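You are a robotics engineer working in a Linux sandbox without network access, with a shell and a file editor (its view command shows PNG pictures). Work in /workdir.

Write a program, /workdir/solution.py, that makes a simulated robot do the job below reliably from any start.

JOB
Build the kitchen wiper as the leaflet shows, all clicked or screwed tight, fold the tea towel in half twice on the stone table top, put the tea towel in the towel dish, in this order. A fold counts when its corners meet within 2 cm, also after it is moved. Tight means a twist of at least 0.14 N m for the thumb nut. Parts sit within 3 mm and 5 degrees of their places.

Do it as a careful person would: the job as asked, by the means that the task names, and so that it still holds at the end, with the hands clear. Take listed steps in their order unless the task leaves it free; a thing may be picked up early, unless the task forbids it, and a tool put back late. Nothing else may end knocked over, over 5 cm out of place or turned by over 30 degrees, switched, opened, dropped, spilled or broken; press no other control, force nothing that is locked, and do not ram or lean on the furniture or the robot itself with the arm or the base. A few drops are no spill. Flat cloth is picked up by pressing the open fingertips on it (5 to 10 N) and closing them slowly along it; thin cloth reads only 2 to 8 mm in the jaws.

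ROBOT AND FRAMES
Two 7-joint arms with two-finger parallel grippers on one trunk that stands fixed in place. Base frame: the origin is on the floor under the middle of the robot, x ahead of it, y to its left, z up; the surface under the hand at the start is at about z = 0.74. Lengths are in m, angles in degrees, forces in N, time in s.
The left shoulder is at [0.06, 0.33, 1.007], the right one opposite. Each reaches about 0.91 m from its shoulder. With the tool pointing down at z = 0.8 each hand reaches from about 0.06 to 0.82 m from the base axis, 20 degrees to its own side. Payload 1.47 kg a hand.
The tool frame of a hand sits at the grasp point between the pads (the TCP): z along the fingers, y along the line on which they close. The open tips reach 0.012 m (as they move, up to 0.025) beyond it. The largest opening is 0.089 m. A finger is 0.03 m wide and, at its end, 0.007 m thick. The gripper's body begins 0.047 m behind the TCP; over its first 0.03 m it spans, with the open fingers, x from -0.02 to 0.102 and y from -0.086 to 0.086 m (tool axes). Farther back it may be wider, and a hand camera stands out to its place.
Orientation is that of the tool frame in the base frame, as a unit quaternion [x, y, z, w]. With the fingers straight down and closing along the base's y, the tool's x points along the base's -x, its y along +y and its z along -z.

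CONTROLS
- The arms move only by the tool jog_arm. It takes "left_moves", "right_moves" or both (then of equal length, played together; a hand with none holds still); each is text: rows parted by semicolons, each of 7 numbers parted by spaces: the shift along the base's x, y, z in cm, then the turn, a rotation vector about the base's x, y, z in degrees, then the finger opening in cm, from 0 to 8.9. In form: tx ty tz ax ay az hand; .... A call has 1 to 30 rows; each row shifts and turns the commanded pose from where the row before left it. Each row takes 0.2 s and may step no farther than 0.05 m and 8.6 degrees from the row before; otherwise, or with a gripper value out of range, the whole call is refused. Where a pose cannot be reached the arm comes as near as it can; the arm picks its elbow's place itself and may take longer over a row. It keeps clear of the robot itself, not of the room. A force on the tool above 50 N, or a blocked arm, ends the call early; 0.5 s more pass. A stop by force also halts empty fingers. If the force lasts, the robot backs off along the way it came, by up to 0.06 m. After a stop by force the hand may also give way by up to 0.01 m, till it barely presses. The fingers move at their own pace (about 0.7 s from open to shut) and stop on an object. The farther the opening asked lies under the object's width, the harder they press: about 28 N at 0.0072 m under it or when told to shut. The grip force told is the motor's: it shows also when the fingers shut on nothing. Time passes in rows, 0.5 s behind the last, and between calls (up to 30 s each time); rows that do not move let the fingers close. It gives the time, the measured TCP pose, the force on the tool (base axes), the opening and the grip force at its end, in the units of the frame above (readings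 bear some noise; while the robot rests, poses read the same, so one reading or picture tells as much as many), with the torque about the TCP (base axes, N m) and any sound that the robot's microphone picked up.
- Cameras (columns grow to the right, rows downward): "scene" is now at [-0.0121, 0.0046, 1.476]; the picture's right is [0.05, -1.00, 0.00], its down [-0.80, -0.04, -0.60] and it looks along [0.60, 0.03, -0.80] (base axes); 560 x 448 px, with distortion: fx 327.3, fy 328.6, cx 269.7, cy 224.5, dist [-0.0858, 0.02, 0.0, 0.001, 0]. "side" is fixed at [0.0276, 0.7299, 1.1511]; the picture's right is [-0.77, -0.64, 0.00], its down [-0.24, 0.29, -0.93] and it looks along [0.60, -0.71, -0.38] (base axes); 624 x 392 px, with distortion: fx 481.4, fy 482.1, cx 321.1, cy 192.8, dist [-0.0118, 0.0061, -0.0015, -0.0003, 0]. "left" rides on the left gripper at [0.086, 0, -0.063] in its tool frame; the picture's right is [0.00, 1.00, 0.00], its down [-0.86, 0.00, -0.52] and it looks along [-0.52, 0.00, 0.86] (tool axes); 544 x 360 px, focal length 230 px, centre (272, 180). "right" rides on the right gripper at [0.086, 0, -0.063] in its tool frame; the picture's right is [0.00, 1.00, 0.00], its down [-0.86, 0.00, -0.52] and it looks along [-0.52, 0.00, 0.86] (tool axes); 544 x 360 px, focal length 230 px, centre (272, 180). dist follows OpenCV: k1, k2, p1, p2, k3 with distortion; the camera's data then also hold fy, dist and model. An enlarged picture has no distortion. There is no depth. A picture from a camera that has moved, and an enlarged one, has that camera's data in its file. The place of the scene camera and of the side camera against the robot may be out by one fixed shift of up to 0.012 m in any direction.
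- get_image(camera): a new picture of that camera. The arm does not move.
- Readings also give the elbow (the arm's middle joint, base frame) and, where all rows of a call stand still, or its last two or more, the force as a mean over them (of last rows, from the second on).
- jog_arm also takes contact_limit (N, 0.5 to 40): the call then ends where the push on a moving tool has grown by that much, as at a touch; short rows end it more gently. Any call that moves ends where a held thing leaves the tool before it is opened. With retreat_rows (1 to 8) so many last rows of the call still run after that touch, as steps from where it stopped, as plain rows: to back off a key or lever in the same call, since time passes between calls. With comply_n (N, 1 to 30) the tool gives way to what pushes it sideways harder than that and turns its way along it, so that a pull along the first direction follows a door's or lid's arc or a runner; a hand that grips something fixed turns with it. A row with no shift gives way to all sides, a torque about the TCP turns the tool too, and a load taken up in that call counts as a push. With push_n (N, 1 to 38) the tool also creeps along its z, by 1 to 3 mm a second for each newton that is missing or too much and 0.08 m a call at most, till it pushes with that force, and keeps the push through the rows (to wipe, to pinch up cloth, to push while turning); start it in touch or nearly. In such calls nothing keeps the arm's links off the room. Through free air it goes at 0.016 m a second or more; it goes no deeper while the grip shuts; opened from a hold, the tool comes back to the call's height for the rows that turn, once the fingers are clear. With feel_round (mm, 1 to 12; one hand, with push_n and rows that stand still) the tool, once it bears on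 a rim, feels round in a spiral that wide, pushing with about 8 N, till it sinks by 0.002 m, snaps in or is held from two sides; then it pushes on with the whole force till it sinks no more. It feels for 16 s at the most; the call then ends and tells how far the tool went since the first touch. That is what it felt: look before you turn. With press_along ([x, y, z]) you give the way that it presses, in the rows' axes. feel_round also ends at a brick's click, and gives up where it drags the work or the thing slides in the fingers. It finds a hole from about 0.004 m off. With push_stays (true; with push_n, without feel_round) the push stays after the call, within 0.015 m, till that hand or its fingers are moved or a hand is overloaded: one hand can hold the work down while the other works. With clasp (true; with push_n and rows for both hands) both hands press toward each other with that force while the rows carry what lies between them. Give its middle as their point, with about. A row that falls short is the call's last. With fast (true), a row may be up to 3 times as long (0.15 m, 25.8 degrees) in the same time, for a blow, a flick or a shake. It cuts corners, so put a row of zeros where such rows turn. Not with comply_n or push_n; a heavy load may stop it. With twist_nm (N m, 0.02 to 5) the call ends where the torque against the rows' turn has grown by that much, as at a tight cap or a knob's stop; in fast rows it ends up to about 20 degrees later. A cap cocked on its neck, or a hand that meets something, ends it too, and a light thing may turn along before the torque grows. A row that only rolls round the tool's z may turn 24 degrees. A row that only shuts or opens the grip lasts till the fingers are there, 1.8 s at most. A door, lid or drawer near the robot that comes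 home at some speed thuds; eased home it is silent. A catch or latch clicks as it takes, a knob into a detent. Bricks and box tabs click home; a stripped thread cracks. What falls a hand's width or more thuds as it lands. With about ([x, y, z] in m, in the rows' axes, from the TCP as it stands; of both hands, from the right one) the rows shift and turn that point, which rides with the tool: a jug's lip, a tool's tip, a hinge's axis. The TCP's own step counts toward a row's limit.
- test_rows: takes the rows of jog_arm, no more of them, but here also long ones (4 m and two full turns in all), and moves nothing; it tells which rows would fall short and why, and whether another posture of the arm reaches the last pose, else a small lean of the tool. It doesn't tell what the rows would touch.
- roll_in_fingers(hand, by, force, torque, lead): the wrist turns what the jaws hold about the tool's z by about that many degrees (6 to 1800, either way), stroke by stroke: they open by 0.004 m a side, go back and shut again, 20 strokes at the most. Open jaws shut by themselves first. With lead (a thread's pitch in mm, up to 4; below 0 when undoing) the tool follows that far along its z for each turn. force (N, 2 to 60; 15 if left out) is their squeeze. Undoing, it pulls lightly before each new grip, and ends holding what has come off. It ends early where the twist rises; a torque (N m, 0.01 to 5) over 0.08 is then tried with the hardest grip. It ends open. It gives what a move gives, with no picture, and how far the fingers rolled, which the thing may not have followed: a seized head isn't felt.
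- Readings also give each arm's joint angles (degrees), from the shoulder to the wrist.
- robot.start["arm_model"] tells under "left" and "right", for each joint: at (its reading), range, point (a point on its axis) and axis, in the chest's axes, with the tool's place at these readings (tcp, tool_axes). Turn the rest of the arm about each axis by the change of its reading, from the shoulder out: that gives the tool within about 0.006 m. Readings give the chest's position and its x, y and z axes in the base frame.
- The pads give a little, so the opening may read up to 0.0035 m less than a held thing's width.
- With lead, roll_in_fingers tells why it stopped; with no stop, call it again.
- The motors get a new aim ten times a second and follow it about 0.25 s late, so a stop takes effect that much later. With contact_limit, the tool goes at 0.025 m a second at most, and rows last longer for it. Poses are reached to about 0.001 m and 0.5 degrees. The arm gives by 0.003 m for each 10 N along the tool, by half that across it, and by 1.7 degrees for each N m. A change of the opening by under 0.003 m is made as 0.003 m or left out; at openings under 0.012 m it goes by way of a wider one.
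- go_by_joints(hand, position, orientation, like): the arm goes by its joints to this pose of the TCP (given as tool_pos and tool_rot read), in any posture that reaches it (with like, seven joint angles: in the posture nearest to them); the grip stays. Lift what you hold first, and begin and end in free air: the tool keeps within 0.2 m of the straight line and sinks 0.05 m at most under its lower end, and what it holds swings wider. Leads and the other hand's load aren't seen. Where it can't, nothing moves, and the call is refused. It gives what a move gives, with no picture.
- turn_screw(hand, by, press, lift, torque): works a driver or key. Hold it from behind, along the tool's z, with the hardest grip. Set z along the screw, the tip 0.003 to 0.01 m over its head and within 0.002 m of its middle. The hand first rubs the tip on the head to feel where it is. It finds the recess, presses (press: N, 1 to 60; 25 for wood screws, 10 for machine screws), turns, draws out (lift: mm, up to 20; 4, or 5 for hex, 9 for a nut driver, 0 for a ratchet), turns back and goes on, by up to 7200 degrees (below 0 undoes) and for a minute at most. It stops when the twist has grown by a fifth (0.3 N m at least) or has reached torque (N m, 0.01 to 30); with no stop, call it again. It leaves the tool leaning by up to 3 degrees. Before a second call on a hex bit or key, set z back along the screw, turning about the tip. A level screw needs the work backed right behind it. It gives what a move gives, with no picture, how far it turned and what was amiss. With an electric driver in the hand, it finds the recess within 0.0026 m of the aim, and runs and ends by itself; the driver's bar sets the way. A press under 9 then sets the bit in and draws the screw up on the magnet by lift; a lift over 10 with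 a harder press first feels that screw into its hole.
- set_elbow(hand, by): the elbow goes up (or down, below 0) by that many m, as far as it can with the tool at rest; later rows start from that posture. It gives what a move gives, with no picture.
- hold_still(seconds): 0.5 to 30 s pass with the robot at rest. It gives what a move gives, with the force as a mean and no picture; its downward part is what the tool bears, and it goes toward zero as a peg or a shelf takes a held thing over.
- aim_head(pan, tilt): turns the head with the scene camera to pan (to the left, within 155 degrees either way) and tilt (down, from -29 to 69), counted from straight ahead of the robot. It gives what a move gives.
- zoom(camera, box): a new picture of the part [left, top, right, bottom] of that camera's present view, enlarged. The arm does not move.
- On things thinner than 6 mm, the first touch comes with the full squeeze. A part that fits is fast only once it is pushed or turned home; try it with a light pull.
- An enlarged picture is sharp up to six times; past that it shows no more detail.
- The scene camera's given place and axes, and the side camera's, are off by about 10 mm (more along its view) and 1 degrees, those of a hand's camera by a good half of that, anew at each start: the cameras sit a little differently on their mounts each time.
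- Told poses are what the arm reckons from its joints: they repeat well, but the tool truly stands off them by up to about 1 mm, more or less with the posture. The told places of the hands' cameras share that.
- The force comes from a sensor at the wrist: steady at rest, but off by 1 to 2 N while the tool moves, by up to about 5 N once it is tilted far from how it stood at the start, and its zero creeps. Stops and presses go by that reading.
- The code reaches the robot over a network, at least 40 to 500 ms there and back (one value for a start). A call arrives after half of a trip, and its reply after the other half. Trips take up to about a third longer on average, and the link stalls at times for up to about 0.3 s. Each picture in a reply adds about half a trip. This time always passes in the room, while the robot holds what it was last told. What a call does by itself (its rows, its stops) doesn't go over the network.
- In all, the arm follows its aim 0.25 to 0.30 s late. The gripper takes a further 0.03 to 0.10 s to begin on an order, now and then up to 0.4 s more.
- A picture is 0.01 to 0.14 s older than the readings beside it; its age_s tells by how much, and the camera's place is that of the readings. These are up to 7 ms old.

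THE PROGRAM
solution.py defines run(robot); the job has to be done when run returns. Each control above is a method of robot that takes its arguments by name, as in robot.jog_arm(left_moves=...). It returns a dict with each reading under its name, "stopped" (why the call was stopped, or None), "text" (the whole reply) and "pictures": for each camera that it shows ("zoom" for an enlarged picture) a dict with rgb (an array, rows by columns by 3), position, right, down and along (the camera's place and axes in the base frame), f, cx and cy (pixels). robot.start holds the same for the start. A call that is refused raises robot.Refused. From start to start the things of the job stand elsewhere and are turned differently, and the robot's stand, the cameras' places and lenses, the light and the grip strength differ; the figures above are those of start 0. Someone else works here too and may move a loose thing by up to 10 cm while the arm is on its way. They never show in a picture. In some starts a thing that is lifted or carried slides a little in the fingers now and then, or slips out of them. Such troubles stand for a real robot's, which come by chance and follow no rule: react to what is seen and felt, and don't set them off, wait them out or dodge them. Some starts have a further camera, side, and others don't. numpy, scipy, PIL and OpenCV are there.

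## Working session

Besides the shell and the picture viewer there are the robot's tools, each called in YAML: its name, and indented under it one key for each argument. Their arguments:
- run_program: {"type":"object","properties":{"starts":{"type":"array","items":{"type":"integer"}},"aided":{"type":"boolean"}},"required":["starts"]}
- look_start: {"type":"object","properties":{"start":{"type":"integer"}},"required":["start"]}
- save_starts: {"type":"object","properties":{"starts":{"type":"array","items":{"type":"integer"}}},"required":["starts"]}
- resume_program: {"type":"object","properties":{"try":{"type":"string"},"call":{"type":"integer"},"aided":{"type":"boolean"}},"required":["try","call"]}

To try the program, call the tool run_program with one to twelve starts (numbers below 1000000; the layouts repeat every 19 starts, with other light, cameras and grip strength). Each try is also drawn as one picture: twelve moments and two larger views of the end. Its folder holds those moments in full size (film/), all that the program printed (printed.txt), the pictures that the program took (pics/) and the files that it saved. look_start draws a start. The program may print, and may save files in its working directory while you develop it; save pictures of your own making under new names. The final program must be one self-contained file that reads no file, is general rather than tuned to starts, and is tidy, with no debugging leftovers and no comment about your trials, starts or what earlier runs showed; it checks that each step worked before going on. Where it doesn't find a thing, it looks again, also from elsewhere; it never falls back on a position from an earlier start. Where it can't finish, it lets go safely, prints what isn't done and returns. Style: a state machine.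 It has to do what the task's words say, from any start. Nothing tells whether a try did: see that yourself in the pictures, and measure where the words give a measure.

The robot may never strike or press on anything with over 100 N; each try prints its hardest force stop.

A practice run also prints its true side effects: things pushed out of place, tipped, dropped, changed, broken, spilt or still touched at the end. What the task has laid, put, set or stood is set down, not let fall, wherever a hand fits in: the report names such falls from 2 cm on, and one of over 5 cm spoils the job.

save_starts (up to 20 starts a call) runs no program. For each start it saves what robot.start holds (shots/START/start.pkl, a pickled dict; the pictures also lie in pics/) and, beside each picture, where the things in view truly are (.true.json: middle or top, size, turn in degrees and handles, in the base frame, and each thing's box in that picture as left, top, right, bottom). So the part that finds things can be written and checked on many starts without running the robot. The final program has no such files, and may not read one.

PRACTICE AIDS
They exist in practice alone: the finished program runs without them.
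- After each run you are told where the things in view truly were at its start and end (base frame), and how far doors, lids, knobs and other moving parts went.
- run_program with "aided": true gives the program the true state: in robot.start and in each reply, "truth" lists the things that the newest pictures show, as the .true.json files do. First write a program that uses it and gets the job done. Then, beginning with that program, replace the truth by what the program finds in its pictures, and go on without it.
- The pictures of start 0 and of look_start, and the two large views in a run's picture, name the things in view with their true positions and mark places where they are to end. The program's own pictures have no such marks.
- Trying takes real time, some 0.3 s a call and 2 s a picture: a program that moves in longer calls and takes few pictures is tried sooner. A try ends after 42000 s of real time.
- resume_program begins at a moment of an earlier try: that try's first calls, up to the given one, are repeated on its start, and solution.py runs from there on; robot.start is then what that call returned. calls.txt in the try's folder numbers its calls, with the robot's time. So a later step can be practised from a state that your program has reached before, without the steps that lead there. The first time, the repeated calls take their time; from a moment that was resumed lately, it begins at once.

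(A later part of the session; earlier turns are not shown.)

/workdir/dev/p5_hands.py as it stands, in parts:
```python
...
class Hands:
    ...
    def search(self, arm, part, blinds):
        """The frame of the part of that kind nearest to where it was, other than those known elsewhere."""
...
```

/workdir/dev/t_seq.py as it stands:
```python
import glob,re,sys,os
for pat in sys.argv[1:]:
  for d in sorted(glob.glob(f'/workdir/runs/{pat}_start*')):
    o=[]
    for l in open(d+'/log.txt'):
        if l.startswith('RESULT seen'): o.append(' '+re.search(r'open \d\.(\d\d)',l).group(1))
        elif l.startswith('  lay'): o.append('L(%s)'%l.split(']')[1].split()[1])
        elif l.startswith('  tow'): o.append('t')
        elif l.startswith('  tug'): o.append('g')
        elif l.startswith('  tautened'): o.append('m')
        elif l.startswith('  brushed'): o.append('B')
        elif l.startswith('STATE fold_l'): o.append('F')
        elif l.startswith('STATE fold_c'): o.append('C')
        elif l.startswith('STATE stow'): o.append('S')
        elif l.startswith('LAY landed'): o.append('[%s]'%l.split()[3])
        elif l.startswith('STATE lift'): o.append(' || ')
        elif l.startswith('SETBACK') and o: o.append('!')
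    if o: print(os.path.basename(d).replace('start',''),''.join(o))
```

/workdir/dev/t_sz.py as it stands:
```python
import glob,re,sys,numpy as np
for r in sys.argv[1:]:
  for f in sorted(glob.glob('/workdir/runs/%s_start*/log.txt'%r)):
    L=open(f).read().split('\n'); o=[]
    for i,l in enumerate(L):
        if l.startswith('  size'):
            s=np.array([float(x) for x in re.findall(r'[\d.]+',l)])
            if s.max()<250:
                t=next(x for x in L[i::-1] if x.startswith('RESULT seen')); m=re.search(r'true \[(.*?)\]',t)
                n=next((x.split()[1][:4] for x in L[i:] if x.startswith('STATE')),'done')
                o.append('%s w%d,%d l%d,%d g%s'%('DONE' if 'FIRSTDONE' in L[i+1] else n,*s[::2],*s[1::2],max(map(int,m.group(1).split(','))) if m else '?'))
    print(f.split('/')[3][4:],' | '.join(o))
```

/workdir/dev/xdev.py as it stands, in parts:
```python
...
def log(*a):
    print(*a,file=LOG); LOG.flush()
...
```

run_program:
  starts: [119,120,121,122,123,124,125,126,127,128,129,130]
  aided: true

```text
start 119: the program ran to its end; ended at 1449 s after 880 calls; force stops 0; side effects: none; picture: runs/073_start119/film.png
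truly, at the start (base frame, m): wiper head middle [0.446, 0.073, 0.757], turned -94.0 degrees; rubber strip middle [0.345, -0.047, 0.746], turned -75.0 degrees; clamp bar middle [0.598, 0.036, 0.744], turned -81.0 degrees; wiper handle middle [0.427, 0.288, 0.754], turned -88.0 degrees; black button middle [0.367, 0.421, 0.745], turned -46.0 degrees; black button middle [0.34, 0.124, 0.745], turned -37.0 degrees; black button middle [0.694, 0.106, 0.745], turned -165.0 degrees; black button middle [0.59, 0.402, 0.745], turned 100.0 degrees; thumb nut middle [0.66, 0.146, 0.746], turned -90.0 degrees; thumb nut middle [0.637, 0.356, 0.746], turned -6.0 degrees; grip pad middle [0.51, 0.056, 0.745], turned 51.0 degrees; grip pad middle [0.68, 0.033, 0.745], turned -161.0 degrees; hanging eyelet middle [0.55, 0.412, 0.749], turned 122.0 degrees; tea towel middle [0.612, -0.17, 0.754], its own corners [[0.564, -0.081, 0.741], [0.553, -0.192, 0.744], [0.633, -0.351, 0.741], [0.732, -0.162, 0.741]], 42% lying open; stone table top top [0.64, -0.05, 0.74], turned -90.0 degrees; towel dish top [0.601, -0.483, 0.744], turned -89.0 degrees
truly, at the end (base frame, m): wiper head middle [0.428, 0.385, 0.757], turned 0.0 degrees; rubber strip middle [0.427, 0.381, 0.753], turned 0.0 degrees; clamp bar middle [0.427, 0.385, 0.755], turned 0.0 degrees; wiper handle middle [0.428, 0.479, 0.755], turned 0.0 degrees; black button middle [0.32, 0.385, 0.765], turned 14.0 degrees; black button middle [0.36, 0.385, 0.765], turned 73.0 degrees; black button middle [0.496, 0.385, 0.765], turned -145.0 degrees; black button middle [0.536, 0.386, 0.765], turned -180.0 degrees; thumb nut middle [0.404, 0.385, 0.77], turned -10.0 degrees; thumb nut middle [0.452, 0.385, 0.77], turned 36.0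 degrees; grip pad middle [0.428, 0.487, 0.769], turned 131.0 degrees; grip pad middle [0.428, 0.523, 0.769], turned -11.0 degrees; hanging eyelet middle [0.428, 0.571, 0.756], turned 173.0 degrees; tea towel middle [0.597, -0.481, 0.748], its own corners [[0.511, -0.426, 0.747], [0.514, -0.422, 0.746], [0.514, -0.423, 0.75], [0.508, -0.427, 0.748]], 27% lying open; stone table top top [0.64, -0.05, 0.74], turned -90.0 degrees; towel dish top [0.601, -0.483, 0.744], turned -89.0 degrees
Setback in FIT_PART: the wiper handle does not go on.
The wiper is built, and the folded tea towel lies in its dish.

start 120: the program ran to its end; ended at 1146 s after 768 calls; force stops 0; side effects: none; picture: runs/073_start120/film.png
truly, at the start (base frame, m): wiper head middle [0.381, 0.098, 0.757], turned 94.0 degrees; rubber strip middle [0.311, 0.15, 0.746], turned -90.0 degrees; clamp bar middle [0.536, 0.048, 0.744], turned 89.0 degrees; wiper handle middle [0.462, 0.379, 0.754], turned -92.0 degrees; black button middle [0.578, 0.269, 0.745], turned -177.0 degrees; black button middle [0.315, 0.471, 0.745], turned 37.0 degrees; black button middle [0.312, 0.308, 0.745], turned 93.0 degrees; black button middle [0.659, 0.348, 0.745], turned -73.0 degrees; thumb nut middle [0.661, 0.491, 0.746], turned 47.0 degrees; thumb nut middle [0.298, 0.386, 0.746], turned -62.0 degrees; grip pad middle [0.251, 0.221, 0.745], turned -22.0 degrees; grip pad middle [0.521, 0.231, 0.745], turned 87.0 degrees; hanging eyelet middle [0.622, 0.299, 0.749], turned 33.0 degrees; tea towel middle [0.495, -0.135, 0.755], its own corners [[0.447, -0.034, 0.741], [0.415, -0.105, 0.741], [0.559, -0.286, 0.741], [0.616, -0.106, 0.741]], 41% lying open; stone table top top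 [0.59, 0.0, 0.74], turned -90.0 degrees; towel dish top [0.483, -0.445, 0.744], turned -84.0 degrees
truly, at the end (base frame, m): wiper head middle [0.387, 0.431, 0.757], turned 165.0 degrees; rubber strip middle [0.386, 0.427, 0.753], turned -15.0 degrees; clamp bar middle [0.387, 0.431, 0.755], turned 165.0 degrees; wiper handle middle [0.412, 0.521, 0.755], turned -15.0 degrees; black button middle [0.452, 0.413, 0.765], turned -143.0 degrees; black button middle [0.491, 0.403, 0.765], turned 30.0 degrees; black button middle [0.321, 0.449, 0.765], turned 148.0 degrees; black button middle [0.282, 0.46, 0.765], turned -59.0 degrees; thumb nut middle [0.41, 0.425, 0.77], turned 44.0 degrees; thumb nut middle [0.363, 0.438, 0.77], turned -33.0 degrees; grip pad middle [0.424, 0.563, 0.769], turned 43.0 degrees; grip pad middle [0.414, 0.529, 0.769], turned 131.0 degrees; hanging eyelet middle [0.436, 0.61, 0.756], turned 72.0 degrees; tea towel middle [0.479, -0.441, 0.748], its own corners [[0.39, -0.389, 0.747], [0.393, -0.389, 0.745], [0.394, -0.378, 0.749], [0.39, -0.387, 0.748]], 28% lying open; stone table top top [0.59, 0.0, 0.74], turned -90.0 degrees; towel dish top [0.483, -0.445, 0.744], turned -84.0 degrees
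The wiper is built, and the folded tea towel lies in its dish.

start 121: the program ran to its end; ended at 1219 s after 737 calls; force stops 0; side effects: none; picture: runs/073_start121/film.png
truly, at the start (base frame, m): wiper head middle [0.52, -0.029, 0.757], turned -94.0 degrees; rubber strip middle [0.443, -0.21, 0.746], turned -87.0 degrees; clamp bar middle [0.647, -0.012, 0.744], turned 82.0 degrees; wiper handle middle [0.562, 0.199, 0.754], turned -71.0 degrees; black button middle [0.751, 0.202, 0.745], turned 143.0 degrees; black button middle [0.7, 0.334, 0.745], turned -82.0 degrees; black button middle [0.74, 0.166, 0.745], turned 11.0 degrees; black button middle [0.35, 0.061, 0.745], turned 160.0 degrees; thumb nut middle [0.395, 0.18, 0.746], turned -156.0 degrees; thumb nut middle [0.725, 0.29, 0.746], turned 53.0 degrees; grip pad middle [0.412, 0.096, 0.745], turned 39.0 degrees; grip pad middle [0.745, -0.141, 0.745], turned -175.0 degrees; hanging eyelet middle [0.73, 0.051, 0.749], turned -124.0 degrees; tea towel middle [0.595, -0.285, 0.755], its own corners [[0.547, -0.184, 0.741], [0.515, -0.255, 0.741], [0.659, -0.436, 0.741], [0.716, -0.257, 0.741]], 41% lying open; stone table top top [0.69, -0.15, 0.74], turned -90.0 degrees; towel dish top [0.607, -0.598, 0.744], turned -81.0 degrees
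truly, at the end (base frame, m): wiper head middle [0.553, 0.371, 0.757], turned -90.0 degrees; rubber strip middle [0.549, 0.37, 0.753], turned -90.0 degrees; clamp bar middle [0.553, 0.37, 0.755], turned 90.0 degrees; wiper handle middle [0.646, 0.37, 0.755], turned -90.0 degrees; black button middle [0.553, 0.479, 0.765], turned -148.0 degrees; black button middle [0.553, 0.303, 0.765], turned -93.0 degrees; black button middle [0.552, 0.263, 0.765], turned -51.0 degrees; black button middle [0.553, 0.439, 0.765], turned -151.0 degrees; thumb nut middle [0.553, 0.395, 0.77], turned -62.0 degrees; thumb nut middle [0.553, 0.347, 0.77], turned 55.0 degrees; grip pad middle [0.654, 0.37, 0.769], turned 69.0 degrees; grip pad middle [0.69, 0.37, 0.769], turned -146.0 degrees; hanging eyelet middle [0.738, 0.37, 0.756], turned -107.0 degrees; tea towel middle [0.605, -0.598, 0.748], its own corners [[0.514, -0.546, 0.747], [0.517, -0.546, 0.745], [0.514, -0.548, 0.748], [0.511, -0.55, 0.747]], 26% lying open; stone table top top [0.69, -0.15, 0.74], turned -90.0 degrees; towel dish top [0.607, -0.598, 0.744], turned -81.0 degrees
The wiper is built, and the folded tea towel lies in its dish.

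start 122: the program ran to its end; ended at 1580 s after 773 calls; force stops 0; side effects: none; picture: runs/073_start122/film.png
truly, at the start (base frame, m): wiper head middle [0.48, 0.143, 0.757], turned -89.0 degrees; rubber strip middle [0.402, 0.177, 0.746], turned -92.0 degrees; clamp bar middle [0.687, 0.152, 0.744], turned 92.0 degrees; wiper handle middle [0.51, 0.399, 0.754], turned -84.0 degrees; black button middle [0.683, 0.49, 0.745], turned -168.0 degrees; black button middle [0.574, 0.176, 0.745], turned 87.0 degrees; black button middle [0.567, 0.588, 0.745], turned -33.0 degrees; black button middle [0.737, 0.389, 0.745], turned 56.0 degrees; thumb nut middle [0.63, 0.481, 0.746], turned 169.0 degrees; thumb nut middle [0.779, 0.116, 0.746], turned -171.0 degrees; grip pad middle [0.737, 0.434, 0.745], turned 96.0 degrees; grip pad middle [0.613, 0.042, 0.745], turned -41.0 degrees; hanging eyelet middle [0.687, 0.37, 0.749], turned -77.0 degrees; tea towel middle [0.595, -0.085, 0.755], its own corners [[0.547, 0.016, 0.741], [0.515, -0.055, 0.741], [0.659, -0.236, 0.741], [0.716, -0.056, 0.741]], 41% lying open; stone table top top [0.69, 0.05, 0.74], turned -90.0 degrees; towel dish top [0.633, -0.375, 0.744], turned -99.0 degrees
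truly, at the end (base frame, m): wiper head middle [0.49, 0.475, 0.757], turned -30.0 degrees; rubber strip middle [0.488, 0.471, 0.753], turned -30.0 degrees; clamp bar middle [0.49, 0.474, 0.755], turned 150.0 degrees; wiper handle middle [0.537, 0.556, 0.755], turned -30.0 degrees; black button middle [0.397, 0.529, 0.765], turned -128.0 degrees; black button middle [0.431, 0.509, 0.765], turned 146.0 degrees; black button middle [0.584, 0.421, 0.765], turned -34.0 degrees; black button middle [0.549, 0.441, 0.765], turned 55.0 degrees; thumb nut middle [0.469, 0.487, 0.77], turned -153.0 degrees; thumb nut middle [0.511, 0.463, 0.77], turned -157.0 degrees; grip pad middle [0.559, 0.594, 0.769], turned 95.0 degrees; grip pad middle [0.541, 0.563, 0.769], turned 19.0 degrees; hanging eyelet middle [0.583, 0.635, 0.756], turned -50.0 degrees; tea towel middle [0.63, -0.372, 0.748], its own corners [[0.55, -0.306, 0.746], [0.554, -0.305, 0.745], [0.549, -0.306, 0.752], [0.549, -0.309, 0.747]], 27% lying open; stone table top top [0.69, 0.05, 0.74], turned -90.0 degrees; towel dish top [0.633, -0.375, 0.744], turned -99.0 degrees
The wiper is built, and the folded tea towel lies in its dish.

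start 123: the program ran to its end; ended at 1248 s after 798 calls; force stops 0; side effects: none; picture: runs/073_start123/film.png
truly, at the start (base frame, m): wiper head middle [0.526, -0.05, 0.757], turned -93.0 degrees; rubber strip middle [0.461, 0.0, 0.746], turned -90.0 degrees; clamp bar middle [0.763, -0.115, 0.744], turned 22.0 degrees; wiper handle middle [0.52, 0.289, 0.754], turned 19.0 degrees; black button middle [0.421, 0.147, 0.745], turned 153.0 degrees; black button middle [0.415, 0.192, 0.745], turned 102.0 degrees; black button middle [0.601, -0.056, 0.745], turned 106.0 degrees; black button middle [0.637, 0.082, 0.745], turned -97.0 degrees; thumb nut middle [0.741, 0.029, 0.746], turned 137.0 degrees; thumb nut middle [0.398, 0.056, 0.746], turned -14.0 degrees; grip pad middle [0.701, 0.247, 0.745], turned 154.0 degrees; grip pad middle [0.641, -0.012, 0.745], turned 147.0 degrees; hanging eyelet middle [0.761, 0.23, 0.749], turned 116.0 degrees; tea towel middle [0.645, -0.285, 0.755], its own corners [[0.597, -0.184, 0.741], [0.565, -0.255, 0.741], [0.709, -0.436, 0.741], [0.766, -0.257, 0.741]], 41% lying open; stone table top top [0.74, -0.15, 0.74], turned -90.0 degrees; towel dish top [0.63, -0.602, 0.744], turned -74.0 degrees
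truly, at the end (base frame, m): wiper head middle [0.542, 0.37, 0.757], turned -90.0 degrees; rubber strip middle [0.538, 0.37, 0.753], turned -90.0 degrees; clamp bar middle [0.541, 0.369, 0.755], turned 90.0 degrees; wiper handle middle [0.635, 0.37, 0.755], turned -90.0 degrees; black button middle [0.541, 0.302, 0.765], turned 172.0 degrees; black button middle [0.542, 0.438, 0.765], turned -178.0 degrees; black button middle [0.541, 0.262, 0.765], turned 136.0 degrees; black button middle [0.542, 0.478, 0.765], turned -57.0 degrees; thumb nut middle [0.541, 0.346, 0.77], turned 141.0 degrees; thumb nut middle [0.542, 0.394, 0.77], turned 19.0 degrees; grip pad middle [0.643, 0.37, 0.769], turned 144.0 degrees; grip pad middle [0.679, 0.37, 0.769], turned 157.0 degrees; hanging eyelet middle [0.727, 0.37, 0.756], turned -178.0 degrees; tea towel middle [0.627, -0.606, 0.748], its own corners [[0.533, -0.564, 0.746], [0.534, -0.562, 0.745], [0.536, -0.557, 0.747], [0.531, -0.569, 0.747]], 27% lying open; stone table top top [0.74, -0.15, 0.74], turned -90.0 degrees; towel dish top [0.63, -0.602, 0.744], turned -74.0 degrees
Setback in NEXT_STEP: the wiper is no longer where it was.
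The wiper is built, and the folded tea towel lies in its dish.

start 124: the program ran to its end; ended at 1462 s after 779 calls; force stops 0; side effects: none; picture: runs/073_start124/film.png
truly, at the start (base frame, m): wiper head middle [0.513, 0.099, 0.757], turned -86.0 degrees; rubber strip middle [0.376, 0.106, 0.746], turned -89.0 degrees; clamp bar middle [0.668, 0.029, 0.744], turned -108.0 degrees; wiper handle middle [0.509, 0.285, 0.754], turned -90.0 degrees; black button middle [0.52, 0.471, 0.745], turned 99.0 degrees; black button middle [0.583, 0.459, 0.745], turned 0.0 degrees; black button middle [0.445, 0.032, 0.745], turned -175.0 degrees; black button middle [0.51, 0.407, 0.745], turned 103.0 degrees; thumb nut middle [0.668, 0.264, 0.746], turned -76.0 degrees; thumb nut middle [0.651, 0.314, 0.746], turned -127.0 degrees; grip pad middle [0.582, 0.124, 0.745], turned 150.0 degrees; grip pad middle [0.571, 0.046, 0.745], turned -111.0 degrees; hanging eyelet middle [0.599, 0.179, 0.749], turned 153.0 degrees; tea towel middle [0.607, -0.177, 0.757], its own corners [[0.568, -0.083, 0.741], [0.537, -0.146, 0.744], [0.67, -0.309, 0.741], [0.725, -0.161, 0.741]], 33% lying open; stone table top top [0.69, -0.05, 0.74], turned -90.0 degrees; towel dish top [0.664, -0.504, 0.744], turned -104.0 degrees
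truly, at the end (base frame, m): wiper head middle [0.567, 0.386, 0.757], turned -180.0 degrees; rubber strip middle [0.567, 0.382, 0.753], turned 0.0 degrees; clamp bar middle [0.568, 0.386, 0.755], turned -180.0 degrees; wiper handle middle [0.568, 0.479, 0.755], turned 0.0 degrees; black button middle [0.675, 0.386, 0.765], turned -21.0 degrees; black button middle [0.459, 0.386, 0.765], turned -147.0 degrees; black button middle [0.499, 0.386, 0.765], turned 96.0 degrees; black button middle [0.635, 0.386, 0.765], turned -17.0 degrees; thumb nut middle [0.543, 0.386, 0.77], turned -99.0 degrees; thumb nut middle [0.591, 0.386, 0.77], turned -158.0 degrees; grip pad middle [0.568, 0.488, 0.769], turned 140.0 degrees; grip pad middle [0.568, 0.524, 0.769], turned -110.0 degrees; hanging eyelet middle [0.568, 0.572, 0.756], turned 142.0 degrees; tea towel middle [0.662, -0.502, 0.748], its own corners [[0.586, -0.431, 0.749], [0.581, -0.437, 0.75], [0.584, -0.435, 0.746], [0.59, -0.432, 0.745]], 27% lying open; stone table top top [0.69, -0.05, 0.74], turned -90.0 degrees; towel dish top [0.664, -0.504, 0.744], turned -104.0 degrees
The wiper is built, and the folded tea towel lies in its dish.

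start 125: the program ran to its end; ended at 1994 s after 1147 calls; force stops 0; side effects: none; picture: runs/073_start125/film.png
truly, at the start (base frame, m): wiper head middle [0.376, 0.017, 0.757], turned -92.0 degrees; rubber strip middle [0.296, 0.163, 0.746], turned -101.0 degrees; clamp bar middle [0.604, 0.166, 0.744], turned -65.0 degrees; wiper handle middle [0.409, 0.383, 0.754], turned -101.0 degrees; black button middle [0.472, 0.532, 0.745], turned -167.0 degrees; black button middle [0.414, 0.467, 0.745], turned -115.0 degrees; black button middle [0.511, 0.061, 0.745], turned -73.0 degrees; black button middle [0.492, 0.16, 0.745], turned -23.0 degrees; thumb nut middle [0.636, 0.345, 0.746], turned -17.0 degrees; thumb nut middle [0.599, 0.395, 0.746], turned 157.0 degrees; grip pad middle [0.46, -0.01, 0.745], turned -85.0 degrees; grip pad middle [0.466, 0.115, 0.745], turned -112.0 degrees; hanging eyelet middle [0.39, 0.168, 0.749], turned 163.0 degrees; tea towel middle [0.507, -0.131, 0.755], its own corners [[0.47, -0.039, 0.741], [0.431, -0.129, 0.744], [0.569, -0.274, 0.741], [0.628, -0.093, 0.741]], 38% lying open; stone table top top [0.59, 0.0, 0.74], turned -90.0 degrees; towel dish top [0.476, -0.46, 0.744], turned -110.0 degrees
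truly, at the end (base frame, m): wiper head middle [0.417, 0.536, 0.757], turned 44.0 degrees; rubber strip middle [0.414, 0.538, 0.753], turned -136.0 degrees; clamp bar middle [0.417, 0.536, 0.755], turned 44.0 degrees; wiper handle middle [0.483, 0.469, 0.755], turned -135.0 degrees; black button middle [0.34, 0.461, 0.765], turned -82.0 degrees; black button middle [0.495, 0.611, 0.765], turned -51.0 degrees; black button middle [0.466, 0.583, 0.765], turned 52.0 degrees; black button middle [0.368, 0.488, 0.765], turned 101.0 degrees; thumb nut middle [0.434, 0.553, 0.77], turned 26.0 degrees; thumb nut middle [0.4, 0.519, 0.77], turned -178.0 degrees; grip pad middle [0.489, 0.463, 0.769], turned -35.0 degrees; grip pad middle [0.514, 0.438, 0.769], turned -78.0 degrees; hanging eyelet middle [0.548, 0.404, 0.756], turned -161.0 degrees; tea towel middle [0.58, -0.036, 0.751], its own corners [[0.501, 0.126, 0.741], [0.654, 0.1, 0.741], [0.512, -0.164, 0.743], [0.519, -0.122, 0.741]], 34% lying open; stone table top top [0.59, 0.0, 0.74], turned -90.0 degrees; towel dish top [0.476, -0.46, 0.744], turned -110.0 degrees
Setback in FOLD_CROSSWISE: the fingers did not catch both layers of the towel evenly.
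TMAX
Not done: the first fold, the second fold, putting the tea towel in its dish.

start 126: the program ran to its end; ended at 1215 s after 774 calls; force stops 0; side effects: none; picture: runs/073_start126/film.png
truly, at the start (base frame, m): wiper head middle [0.472, -0.028, 0.757], turned -91.0 degrees; rubber strip middle [0.385, -0.005, 0.746], turned -87.0 degrees; clamp bar middle [0.578, 0.091, 0.744], turned -97.0 degrees; wiper handle middle [0.505, 0.287, 0.754], turned -87.0 degrees; black button middle [0.535, 0.357, 0.745], turned 157.0 degrees; black button middle [0.457, 0.438, 0.745], turned 96.0 degrees; black button middle [0.365, 0.194, 0.745], turned -179.0 degrees; black button middle [0.441, 0.4, 0.745], turned 10.0 degrees; thumb nut middle [0.765, 0.315, 0.746], turned -172.0 degrees; thumb nut middle [0.54, 0.397, 0.746], turned -106.0 degrees; grip pad middle [0.667, 0.0, 0.745], turned 113.0 degrees; grip pad middle [0.731, 0.224, 0.745], turned -150.0 degrees; hanging eyelet middle [0.665, 0.274, 0.749], turned 126.0 degrees; tea towel middle [0.583, -0.149, 0.756], its own corners [[0.557, -0.076, 0.741], [0.534, -0.114, 0.769], [0.641, -0.301, 0.741], [0.683, -0.105, 0.741]], 37% lying open; stone table top top [0.69, -0.05, 0.74], turned -90.0 degrees; towel dish top [0.555, -0.493, 0.744], turned -86.0 degrees
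truly, at the end (base frame, m): wiper head middle [0.474, 0.384, 0.757], turned 0.0 degrees; rubber strip middle [0.475, 0.381, 0.753], turned 0.0 degrees; clamp bar middle [0.474, 0.384, 0.755], turned 0.0 degrees; wiper handle middle [0.475, 0.478, 0.755], turned 0.0 degrees; black button middle [0.542, 0.385, 0.765], turned -163.0 degrees; black button middle [0.582, 0.385, 0.765], turned 115.0 degrees; black button middle [0.406, 0.384, 0.765], turned -99.0 degrees; black button middle [0.366, 0.384, 0.765], turned 60.0 degrees; thumb nut middle [0.498, 0.384, 0.77], turned -108.0 degrees; thumb nut middle [0.45, 0.384, 0.77], turned -62.0 degrees; grip pad middle [0.475, 0.522, 0.769], turned -167.0 degrees; grip pad middle [0.475, 0.486, 0.769], turned -100.0 degrees; hanging eyelet middle [0.476, 0.571, 0.756], turned -174.0 degrees; tea towel middle [0.551, -0.488, 0.748], its own corners [[0.467, -0.425, 0.75], [0.466, -0.427, 0.749], [0.467, -0.428, 0.747], [0.471, -0.428, 0.745]], 27% lying open; stone table top top [0.69, -0.05, 0.74], turned -90.0 degrees; towel dish top [0.555, -0.493, 0.744], turned -86.0 degrees
The wiper is built, and the folded tea towel lies in its dish.

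start 127: the program ran to its end; ended at 1275 s after 815 calls; force stops 0; side effects: none; picture: runs/073_start127/film.png
truly, at the start (base frame, m): wiper head middle [0.536, 0.095, 0.757], turned -95.0 degrees; rubber strip middle [0.454, 0.058, 0.746], turned -91.0 degrees; clamp bar middle [0.7, 0.147, 0.744], turned -168.0 degrees; wiper handle middle [0.557, 0.32, 0.754], turned -83.0 degrees; black button middle [0.418, 0.393, 0.745], turned 112.0 degrees; black button middle [0.73, 0.373, 0.745], turned -111.0 degrees; black button middle [0.416, 0.357, 0.745], turned -175.0 degrees; black button middle [0.621, 0.501, 0.745], turned 100.0 degrees; thumb nut middle [0.573, 0.426, 0.746], turned 149.0 degrees; thumb nut middle [0.737, 0.291, 0.746], turned 125.0 degrees; grip pad middle [0.412, 0.311, 0.745], turned 80.0 degrees; grip pad middle [0.816, 0.255, 0.745], turned 139.0 degrees; hanging eyelet middle [0.638, 0.042, 0.749], turned -109.0 degrees; tea towel middle [0.63, -0.157, 0.754], its own corners [[0.586, -0.056, 0.741], [0.545, -0.115, 0.741], [0.702, -0.298, 0.741], [0.687, -0.162, 0.767]], 40% lying open; stone table top top [0.74, -0.05, 0.74], turned -90.0 degrees; towel dish top [0.592, -0.456, 0.744], turned -92.0 degrees
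truly, at the end (base frame, m): wiper head middle [0.689, 0.385, 0.757], turned 180.0 degrees; rubber strip middle [0.689, 0.381, 0.753], turned 0.0 degrees; clamp bar middle [0.689, 0.385, 0.755], turned 0.0 degrees; wiper handle middle [0.69, 0.479, 0.755], turned 0.0 degrees; black button middle [0.757, 0.385, 0.765], turned 2.0 degrees; black button middle [0.581, 0.386, 0.765], turned 128.0 degrees; black button middle [0.621, 0.386, 0.765], turned 95.0 degrees; black button middle [0.797, 0.384, 0.765], turned -11.0 degrees; thumb nut middle [0.713, 0.385, 0.77], turned 100.0 degrees; thumb nut middle [0.665, 0.385, 0.77], turned 96.0 degrees; grip pad middle [0.689, 0.487, 0.769], turned 51.0 degrees; grip pad middle [0.689, 0.523, 0.769], turned 109.0 degrees; hanging eyelet middle [0.689, 0.571, 0.756], turned -110.0 degrees; tea towel middle [0.59, -0.452, 0.748], its own corners [[0.508, -0.388, 0.747], [0.511, -0.39, 0.746], [0.508, -0.393, 0.752], [0.506, -0.391, 0.751]], 27% lying open; stone table top top [0.74, -0.05, 0.74], turned -90.0 degrees; towel dish top [0.592, -0.456, 0.744], turned -92.0 degrees
The wiper is built, and the folded tea towel lies in its dish.

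start 128: the program ran to its end; ended at 1259 s after 805 calls; force stops 0; side effects: none; picture: runs/073_start128/film.png
truly, at the start (base frame, m): wiper head middle [0.782, 0.277, 0.757], turned -88.0 degrees; rubber strip middle [0.465, 0.025, 0.746], turned 105.0 degrees; clamp bar middle [0.723, 0.192, 0.744], turned -90.0 degrees; wiper handle middle [0.591, 0.414, 0.754], turned -81.0 degrees; black button middle [0.625, 0.271, 0.745], turned 41.0 degrees; black button middle [0.422, 0.289, 0.745], turned 121.0 degrees; black button middle [0.679, 0.501, 0.745], turned -62.0 degrees; black button middle [0.666, 0.099, 0.745], turned -141.0 degrees; thumb nut middle [0.569, 0.546, 0.746], turned 12.0 degrees; thumb nut middle [0.63, 0.199, 0.746], turned -63.0 degrees; grip pad middle [0.525, 0.201, 0.745], turned -157.0 degrees; grip pad middle [0.575, 0.278, 0.745], turned -162.0 degrees; hanging eyelet middle [0.51, 0.271, 0.749], turned -108.0 degrees; tea towel middle [0.645, -0.085, 0.755], its own corners [[0.597, 0.016, 0.741], [0.565, -0.055, 0.741], [0.709, -0.236, 0.741], [0.766, -0.057, 0.741]], 41% lying open; stone table top top [0.74, 0.05, 0.74], turned -90.0 degrees; towel dish top [0.616, -0.408, 0.744], turned -95.0 degrees
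truly, at the end (base frame, m): wiper head middle [0.558, 0.55, 0.757], turned -75.0 degrees; rubber strip middle [0.554, 0.549, 0.753], turned -75.0 degrees; clamp bar middle [0.558, 0.55, 0.755], turned -75.0 degrees; wiper handle middle [0.648, 0.573, 0.755], turned -75.0 degrees; black button middle [0.576, 0.484, 0.765], turned 66.0 degrees; black button middle [0.541, 0.616, 0.765], turned -134.0 degrees; black button middle [0.531, 0.654, 0.765], turned -37.0 degrees; black button middle [0.586, 0.446, 0.765], turned -107.0 degrees; thumb nut middle [0.552, 0.573, 0.77], turned 21.0 degrees; thumb nut middle [0.564, 0.527, 0.77], turned -56.0 degrees; grip pad middle [0.691, 0.585, 0.769], turned -123.0 degrees; grip pad middle [0.656, 0.576, 0.769], turned -132.0 degrees; hanging eyelet middle [0.738, 0.597, 0.756], turned -83.0 degrees; tea towel middle [0.609, -0.403, 0.748], its own corners [[0.531, -0.333, 0.755], [0.524, -0.347, 0.747], [0.528, -0.342, 0.746], [0.53, -0.34, 0.745]], 27% lying open; stone table top top [0.74, 0.05, 0.74], turned -90.0 degrees; towel dish top [0.616, -0.408, 0.744], turned -95.0 degrees
The wiper is built, and the folded tea towel lies in its dish.

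start 129: the program ran to its end; ended at 1196 s after 760 calls; force stops 0; side effects: none; picture: runs/073_start129/film.png
truly, at the start (base frame, m): wiper head middle [0.697, 0.095, 0.757], turned 99.0 degrees; rubber strip middle [0.371, 0.091, 0.746], turned -99.0 degrees; clamp bar middle [0.576, 0.107, 0.744], turned -86.0 degrees; wiper handle middle [0.459, 0.368, 0.754], turned -81.0 degrees; black button middle [0.315, 0.318, 0.745], turned -3.0 degrees; black button middle [0.357, 0.273, 0.745], turned 80.0 degrees; black button middle [0.686, 0.329, 0.745], turned -122.0 degrees; black button middle [0.451, 0.449, 0.745], turned -37.0 degrees; thumb nut middle [0.721, 0.253, 0.746], turned 43.0 degrees; thumb nut middle [0.611, 0.485, 0.746], turned 117.0 degrees; grip pad middle [0.506, 0.207, 0.745], turned 86.0 degrees; grip pad middle [0.467, 0.0, 0.745], turned 9.0 degrees; hanging eyelet middle [0.608, 0.271, 0.749], turned -113.0 degrees; tea towel middle [0.555, -0.108, 0.754], its own corners [[0.509, -0.024, 0.741], [0.474, -0.07, 0.741], [0.613, -0.257, 0.741], [0.673, -0.074, 0.741]], 40% lying open; stone table top top [0.64, 0.0, 0.74], turned -90.0 degrees; towel dish top [0.515, -0.453, 0.744], turned -107.0 degrees
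truly, at the end (base frame, m): wiper head middle [0.501, 0.491, 0.757], turned 120.0 degrees; rubber strip middle [0.497, 0.488, 0.753], turned -60.0 degrees; clamp bar middle [0.501, 0.49, 0.755], turned -60.0 degrees; wiper handle middle [0.583, 0.537, 0.755], turned -60.0 degrees; black button middle [0.535, 0.432, 0.765], turned -3.0 degrees; black button middle [0.467, 0.549, 0.765], turned 110.0 degrees; black button middle [0.447, 0.584, 0.765], turned -92.0 degrees; black button middle [0.555, 0.397, 0.765], turned -57.0 degrees; thumb nut middle [0.489, 0.511, 0.77], turned -4.0 degrees; thumb nut middle [0.513, 0.47, 0.77], turned 93.0 degrees; grip pad middle [0.59, 0.541, 0.769], turned 96.0 degrees; grip pad middle [0.621, 0.559, 0.769], turned 69.0 degrees; hanging eyelet middle [0.663, 0.583, 0.756], turned -91.0 degrees; tea towel middle [0.513, -0.451, 0.748], its own corners [[0.439, -0.377, 0.749], [0.433, -0.387, 0.749], [0.437, -0.38, 0.749], [0.441, -0.379, 0.745]], 27% lying open; stone table top top [0.64, 0.0, 0.74], turned -90.0 degrees; towel dish top [0.515, -0.453, 0.744], turned -107.0 degrees
Setback in TAKE_PART: the grip pad is no longer where it was.
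The wiper is built, and the folded tea towel lies in its dish.

start 130: the program ran to its end; ended at 1156 s after 727 calls; force stops 0; side effects: none; picture: runs/073_start130/film.png
truly, at the start (base frame, m): wiper head middle [0.45, 0.135, 0.757], turned -90.0 degrees; rubber strip middle [0.38, 0.081, 0.746], turned -83.0 degrees; clamp bar middle [0.63, 0.113, 0.744], turned -94.0 degrees; wiper handle middle [0.503, 0.353, 0.754], turned -90.0 degrees; black button middle [0.355, 0.54, 0.745], turned -107.0 degrees; black button middle [0.357, 0.403, 0.745], turned 57.0 degrees; black button middle [0.556, 0.456, 0.745], turned 22.0 degrees; black button middle [0.388, 0.476, 0.745], turned 69.0 degrees; thumb nut middle [0.349, 0.28, 0.746], turned 142.0 degrees; thumb nut middle [0.514, 0.075, 0.746], turned 85.0 degrees; grip pad middle [0.621, -0.039, 0.745], turned 74.0 degrees; grip pad middle [0.562, 0.107, 0.745], turned 92.0 degrees; hanging eyelet middle [0.559, 0.222, 0.749], turned 80.0 degrees; tea towel middle [0.545, -0.135, 0.755], its own corners [[0.497, -0.034, 0.741], [0.465, -0.105, 0.741], [0.609, -0.286, 0.741], [0.666, -0.107, 0.741]], 41% lying open; stone table top top [0.64, 0.0, 0.74], turned -90.0 degrees; towel dish top [0.495, -0.45, 0.744], turned -111.0 degrees
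truly, at the end (base frame, m): wiper head middle [0.561, 0.476, 0.757], turned -45.0 degrees; rubber strip middle [0.558, 0.473, 0.753], turned -45.0 degrees; clamp bar middle [0.561, 0.475, 0.755], turned -45.0 degrees; wiper handle middle [0.627, 0.542, 0.755], turned -45.0 degrees; black button middle [0.637, 0.4, 0.765], turned -133.0 degrees; black button middle [0.513, 0.524, 0.766], turned 73.0 degrees; black button middle [0.609, 0.428, 0.765], turned 17.0 degrees; black button middle [0.485, 0.552, 0.765], turned 84.0 degrees; thumb nut middle [0.578, 0.459, 0.77], turned 154.0 degrees; thumb nut middle [0.544, 0.493, 0.77], turned 147.0 degrees; grip pad middle [0.659, 0.573, 0.769], turned 128.0 degrees; grip pad middle [0.633, 0.547, 0.769], turned 130.0 degrees; hanging eyelet middle [0.693, 0.607, 0.756], turned 107.0 degrees; tea towel middle [0.491, -0.444, 0.748], its own corners [[0.424, -0.363, 0.749], [0.417, -0.37, 0.75], [0.422, -0.367, 0.746], [0.426, -0.367, 0.745]], 27% lying open; stone table top top [0.64, 0.0, 0.74], turned -90.0 degrees; towel dish top [0.495, -0.45, 0.744], turned -111.0 degrees
The wiper is built, and the folded tea towel lies in its dish.
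```

```bash
cd /workdir/dev; python3 t_seq.py 073; python3 t_sz.py 073; cd ../runs; grep -h "pressed" 073_*/log.txt 072_*/log.txt 070_*/log.txt 069*/log.txt| awk '{print $2,$3}' | sort | uniq -c; grep -n "pressed.*False" 0[67]*/log.txt; grep -B9 "pressed.*False" 073_start130/log.txt | cut -c1-170
```

```text
073_119  42t 51L(-33) 81L(105) 94L(89) 94m 00FL(-80) 50C[6] 24S[9] 25
073_120  39g 46L(5) 81L(108) 99m 99m 99FL(-1) 49C[18] 24S[11] 25
073_121  39g 45t 56L(-22) 96m 98FL(88) 50C[10] 24S[7] 24
073_122  40g 45L(4) 88t 97t 91t 98m 99m 99FL(26) 51C[10] 25S[9] 24
073_123  40g 46t 54L(-36) 93B 94B 98m 99FL(88) 49C[8] 25S[13] 25
073_124  33g 39gt 46L(27) 83m 85L(-82) 99m 99m 99FL(-1) 50C[10] 25S[11] 26
073_125  37g 44L(3) 95m 98m 98m 98FL(90) 50C! 48C[17] 25 || L(4) 37t 38L(7) 46g 48g 48t 46L(-117) 43L(8) 42gL(2) 41L(13) 31g 31gL(4) 31
073_126  36g 39L(-1) 91m 91t 89L(-33) 99m 00FL(0) 50C[8] 25S[8] 26
073_127  39t 54L(18) 92B 93B 93t 93t 97L(12) 99m 99m 99FL(0) 50C[8] 24S[9] 24
073_128  40g 46L(1) 82t 92t 86t 84L(-28) 99m 00FL(80) 50C[10] 26S[18] 26
073_129  39g 43L(1) 98m 98m 98FL(-84) 49C[12] 26S[12] 26
073_130  40g 46L(4) 97m 99m 99FL(-83) 50C[8] 26S[11] 26
start119 stow w124,129 l169,171 g6 | done w129,127 l175,171 g8
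start120 stow w125,132 l172,166 g18 | done w127,135 l174,168 g12
start121 stow w126,128 l171,166 g10 | done w129,127 l171,169 g7
start122 stow w127,129 l168,176 g10 | done w129,127 l171,171 g9
start123 stow w126,131 l171,170 g8 | done w127,133 l173,171 g13
start124 stow w125,127 l180,177 g10 | done w127,129 l184,182 g11
start125 lift w128,138 l171,167 g17
start126 stow w126,127 l181,178 g8 | done w129,128 l181,181 g7
start127 stow w123,127 l170,168 g8 | done w127,125 l171,169 g7
start128 stow w128,126 l182,181 g12 | done w131,127 l182,183 g18
start129 stow w125,130 l179,178 g12 | done w128,125 l185,178 g12
start130 stow w125,128 l180,178 g8 | done w128,128 l185,181 g11
     38 14 True
    138 22 True
    112 30 True
      1 38 False
063_start7/log.txt:763:  pressed 38 False -0.39999999999995595
067_start21/log.txt:984:  pressed 38 False -0.39999999999995595
067_start9/log.txt:782:  pressed 38 False -0.5999999999999339
067_start9/log.txt:842:  pressed 38 False -0.39999999999995595
068_start40/log.txt:315:  pressed 38 False -0.49999999999994493
070_start93/log.txt:330:  pressed 38 False -0.49999999999994493
```

```bash
cd /workdir/runs; grep -n "STATE\|snap\|pushed\|pressed\|  top" 073_start130/log.txt | sed -n 18,62p | cut -c1-170; python3 - <<'E'
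import glob,re
for f in sorted(glob.glob('/workdir/runs/0[67]*/log.txt')):
    L=open(f).read().split('\n'); st=''
    for i,l in enumerate(L):
        if l.startswith('STATE'): st=l
        if 'heard' in l and 'press_part' not in st and ('snap' in l or 'click' in l or 'crack' in l): print(f.split('/')[3],st[6:],re.search(r'F \[.*',l).group(0)[:90])
E
```

```text
153:STATE plan 3 
154:STATE take_part 3 black button
162:STATE fit_part 3 
175:  pushed [ 0.5232 -0.7471  1.2038]
179:STATE press_part 3 
183:  top 0.8999999999999034
186:117 t199.7 jog_ l 3 {'push_n': 30} [0.4497 0.0666 0.7937] y-179.5 l0.5 F [-5.8  4.9 28.5] Tz 0.01 g 0.0 22.2 J12/22 heard: snap
187:  pressed 30 True -0.8000000000000229
190:STATE next_step 3 
194:STATE plan 4 
195:STATE take_part 4 black button
203:STATE fit_part 4 
216:  pushed [0.6044 0.3843 1.1003]
220:STATE press_part 4 
224:  top 0.9999999999998924
226:142 t233.1 jog_ l 3 {'push_n': 22} [0.4483 0.2414 0.7937] y-178.9 l0.5 F [-4.9  2.5 20.7] Tz 0.0 g 0.0 22.1 J1/12 heard: snap
227:  pressed 22 True -0.8000000000000229
230:STATE next_step 4 
234:STATE plan 5 
235:STATE take_part 5 black button
243:STATE fit_part 5 
257:  pushed [ 0.613  -0.3296  1.1994]
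261:STATE press_part 5 
265:  top 0.9999999999998924
268:169 t271.1 jog_ l 3 {'push_n': 30} [0.4502 0.0254 0.7936] y179.5 l0.9 F [-4.7  5.  28.3] Tz 0.01 g 0.0 21.9 J17/22 heard: snap
269:  pressed 30 True -0.9000000000000119
272:STATE next_step 5 
276:STATE plan 6 
278:STATE move_work 6 
293:STATE plan 6 
294:STATE take_part 6 wiper handle
304:STATE fit_part 6 
319:STATE check_part 6 
322:STATE next_step 6 
324:STATE plan 7 
325:STATE take_part 7 thumb nut
334:STATE fit_part 7 
346:STATE screw_part 7 
412:  top -0.40000000000006436
414:STATE next_step 7 
418:STATE plan 8 
419:STATE take_part 8 thumb nut
427:STATE fit_part 8 
440:  pushed [-0.3442 -0.6233  5.5016]
441:STATE screw_part 8 
063_start1 fit_part 2  F [-0.1 -0.9  3.6] Tz -0.02 g 0.016 17.7 heard: snap
063_start15 fit_part 4  F [-1.4  1.4  7.9] Tz 0.0 g 0.0155 20.0 heard: snap
063_start17 fit_part 2  F [ 0.4 -0.4  3.5] Tz -0.02 g 0.0156 19.0 heard: snap
063_start17 fit_part 4  F [ 0.4 -0.9  3.4] Tz -0.02 g 0.016 18.6 heard: snap
063_start2 fit_part 9  F [0.5 1.7 8.2] Tz -0.01 g 0.0244 27.8 heard: snap
063_start2 fit_part 10  F [-2.5  1.5 10.4] Tz 0.03 g 0.0249 27.9 heard: snap
067_start21 fit_part 10  F [ 0.1 -0.6 -2. ] Tz 0.0 g 0.0243 28.0 J-6/50 heard: snap
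067_start5 fit_part 2  F [-1.   0.3  5.9] Tz 0.0 g 0.0156 19.3 J-81/107 heard: snap
067_start5 fit_part 4  F [0.8 0.3 0.4] Tz 0.01 g 0.0156 19.0 J6/11 heard: snap
067_start9 fit_part 3  F [-2.3 -1.   8.6] Tz 0.02 g 0.0155 24.2 J-8/17 heard: snap
067_start9 fit_part 4  F [1.4 0.7 1. ] Tz 0.04 g 0.0155 24.0 J-23/6 heard: snap
068_start39 fit_part 2  F [0.6 0.3 4.5] Tz 0.01 g 0.0156 18.9 J0/23 heard: snap
068_start40 fit_part 5  F [-0.3 -0.1 -1.8] Tz 0.0 g 0.0159 20.6 J32/12 heard: snap
068_start48 fit_part 9  F [-1.6  1.   9.4] Tz -0.02 g 0.0248 17.2 J-38/41 heard: snap
068_start55 fit_part 2  F [ 1.1 -0.8  3.3] Tz 0.02 g 0.0157 24.0 J6/15 heard: snap
069_start57 fit_part 3  F [-0.2  0.   2.1] Tz 0.0 g 0.0157 24.7 J-3/-6 heard: snap
069_start57 fit_part 9  F [-1.  -0.1  5.4] Tz -0.01 g 0.025 18.2 J-16/-1 heard: snap
069_start60 fit_part 3  F [-3.1  0.9 10. ] Tz 0.01 g 0.0156 19.5 J15/22 heard: snap
069_start60 fit_part 9  F [ 0.3 -0.2  2.5] Tz 0.0 g 0.0249 27.1 J-3/24 heard: snap
069_start63 fit_part 3  F [0.7 0.  3.2] Tz -0.02 g 0.016 19.2 J15/27 heard: snap
069_start64 fit_part 4  F [ 0.  -0.2  0.1] Tz 0.01 g 0.022 0.1 J-93/75 heard: snap
069_start66 fit_part 10  F [0.7 0.1 4.5] Tz -0.01 g 0.0249 19.1 J-24/26 heard: snap
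069_start69 fit_part 2  F [-0.7  0.5  2.8] Tz 0.01 g 0.0157 19.3 J-38/58 heard: snap
069_start71 fit_part 2  F [1.3 0.7 1.9] Tz 0.03 g 0.0156 19.2 J-23/-1 heard: snap
069_start75 fit_part 9  F [ 0.2 -1.   4.2] Tz 0.03 g 0.0247 22.2 J-2/22 heard: snap
070_start79 fit_part 10  F [ 0.5 -0.3  4.2] Tz -0.02 g 0.0248 27.9 J-129/149 heard: snap
070_start85 fit_part 2  F [-1.3  1.6 10.1] Tz -0.01 g 0.0158 24.6 J-23/12 heard: snap
070_start87 fit_part 5  F [-0.9 -0.1  5.7] Tz -0.03 g 0.0159 24.0 J-34/64 heard: snap
070_start88 fit_part 4  F [-3.5  0.9 14. ] Tz -0.01 g 0.0156 24.9 J-35/53 heard: snap
070_start88 fit_part 10  F [ 0.7 -1.2  5.2] Tz 0.05 g 0.0244 20.1 J-19/41 heard: snap
070_start90 fit_part 9  F [-0.2 -1.2  4.5] Tz 0.01 g 0.0248 20.3 J-16/-1 heard: snap
070_start93 fit_part 5  F [ 0.2  0.6 -0.7] Tz 0.02 g 0.0156 18.7 J2/15 heard: snap
071_start97 fit_part 3  F [0.5 0.3 4.8] Tz 0.02 g 0.0155 18.1 J-21/41 heard: snap
071_start97 fit_part 5  F [0.3 1.  2.8] Tz 0.01 g 0.0155 20.9 J-6/20 heard: snap
072_start109 fit_part 3  F [-0.1  0.   4.3] Tz 0.0 g 0.0158 24.0 J-19/14 heard: snap
072_start109 fit_part 9  F [2.6 1.4 2.5] Tz -0.02 g 0.0248 19.8 J-25/11 heard: snap
072_start113 fit_part 3  F [0.3 0.2 0.3] Tz 0.01 g 0.0221 0.1 J25/8 heard: snap
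072_start114 fit_part 5  F [-0.2  0.   5.9] Tz 0.01 g 0.0161 24.4 J15/16 heard: snap
072_start115 fit_part 3  F [0.9 0.3 2.8] Tz 0.01 g 0.0157 19.6 J1/22 heard: snap
072_start116 fit_part 9  F [1.1 0.2 4.6] Tz 0.01 g 0.0248 19.8 J2/21 heard: snap
073_start119 fit_part 4  F [ 0.8 -1.4  3.7] Tz 0.0 g 0.0155 19.2 J-48/64 heard: snap
073_start121 fit_part 3  F [-2.4  0.3 11.4] Tz 0.03 g 0.0161 20.4 J-59/69 heard: snap
073_start121 fit_part 10  F [-3.3  0.3  9.1] Tz -0.01 g 0.0244 19.8 J-13/13 heard: snap
073_start123 fit_part 9  F [0.9 0.3 3.3] Tz -0.02 g 0.0246 19.7 J-20/14 heard: snap
073_start124 fit_part 4  F [ 0.8 -1.7  3.2] Tz 0.01 g 0.0155 19.6 J25/12 heard: snap
073_start125 fit_part 2  F [ 0.  -0.8  1.8] Tz -0.01 g 0.0161 20.0 J2/50 heard: snap
073_start127 fit_part 5  F [0.8 0.2 3.5] Tz 0.01 g 0.0156 19.8 J-7/23 heard: snap
073_start127 fit_part 10  F [-0.9  1.7  4.8] Tz 0.01 g 0.0248 25.7 J-21/26 heard: snap
073_start129 fit_part 10  F [-0.1  0.1  0.1] Tz 0.0 g 0.0316 0.1 J-18/42 heard: snap
073_start130 fit_part 2  F [-0.4  0.2  0.1] Tz -0.01 g 0.0217 0.0 J-1/18 heard: snap
```

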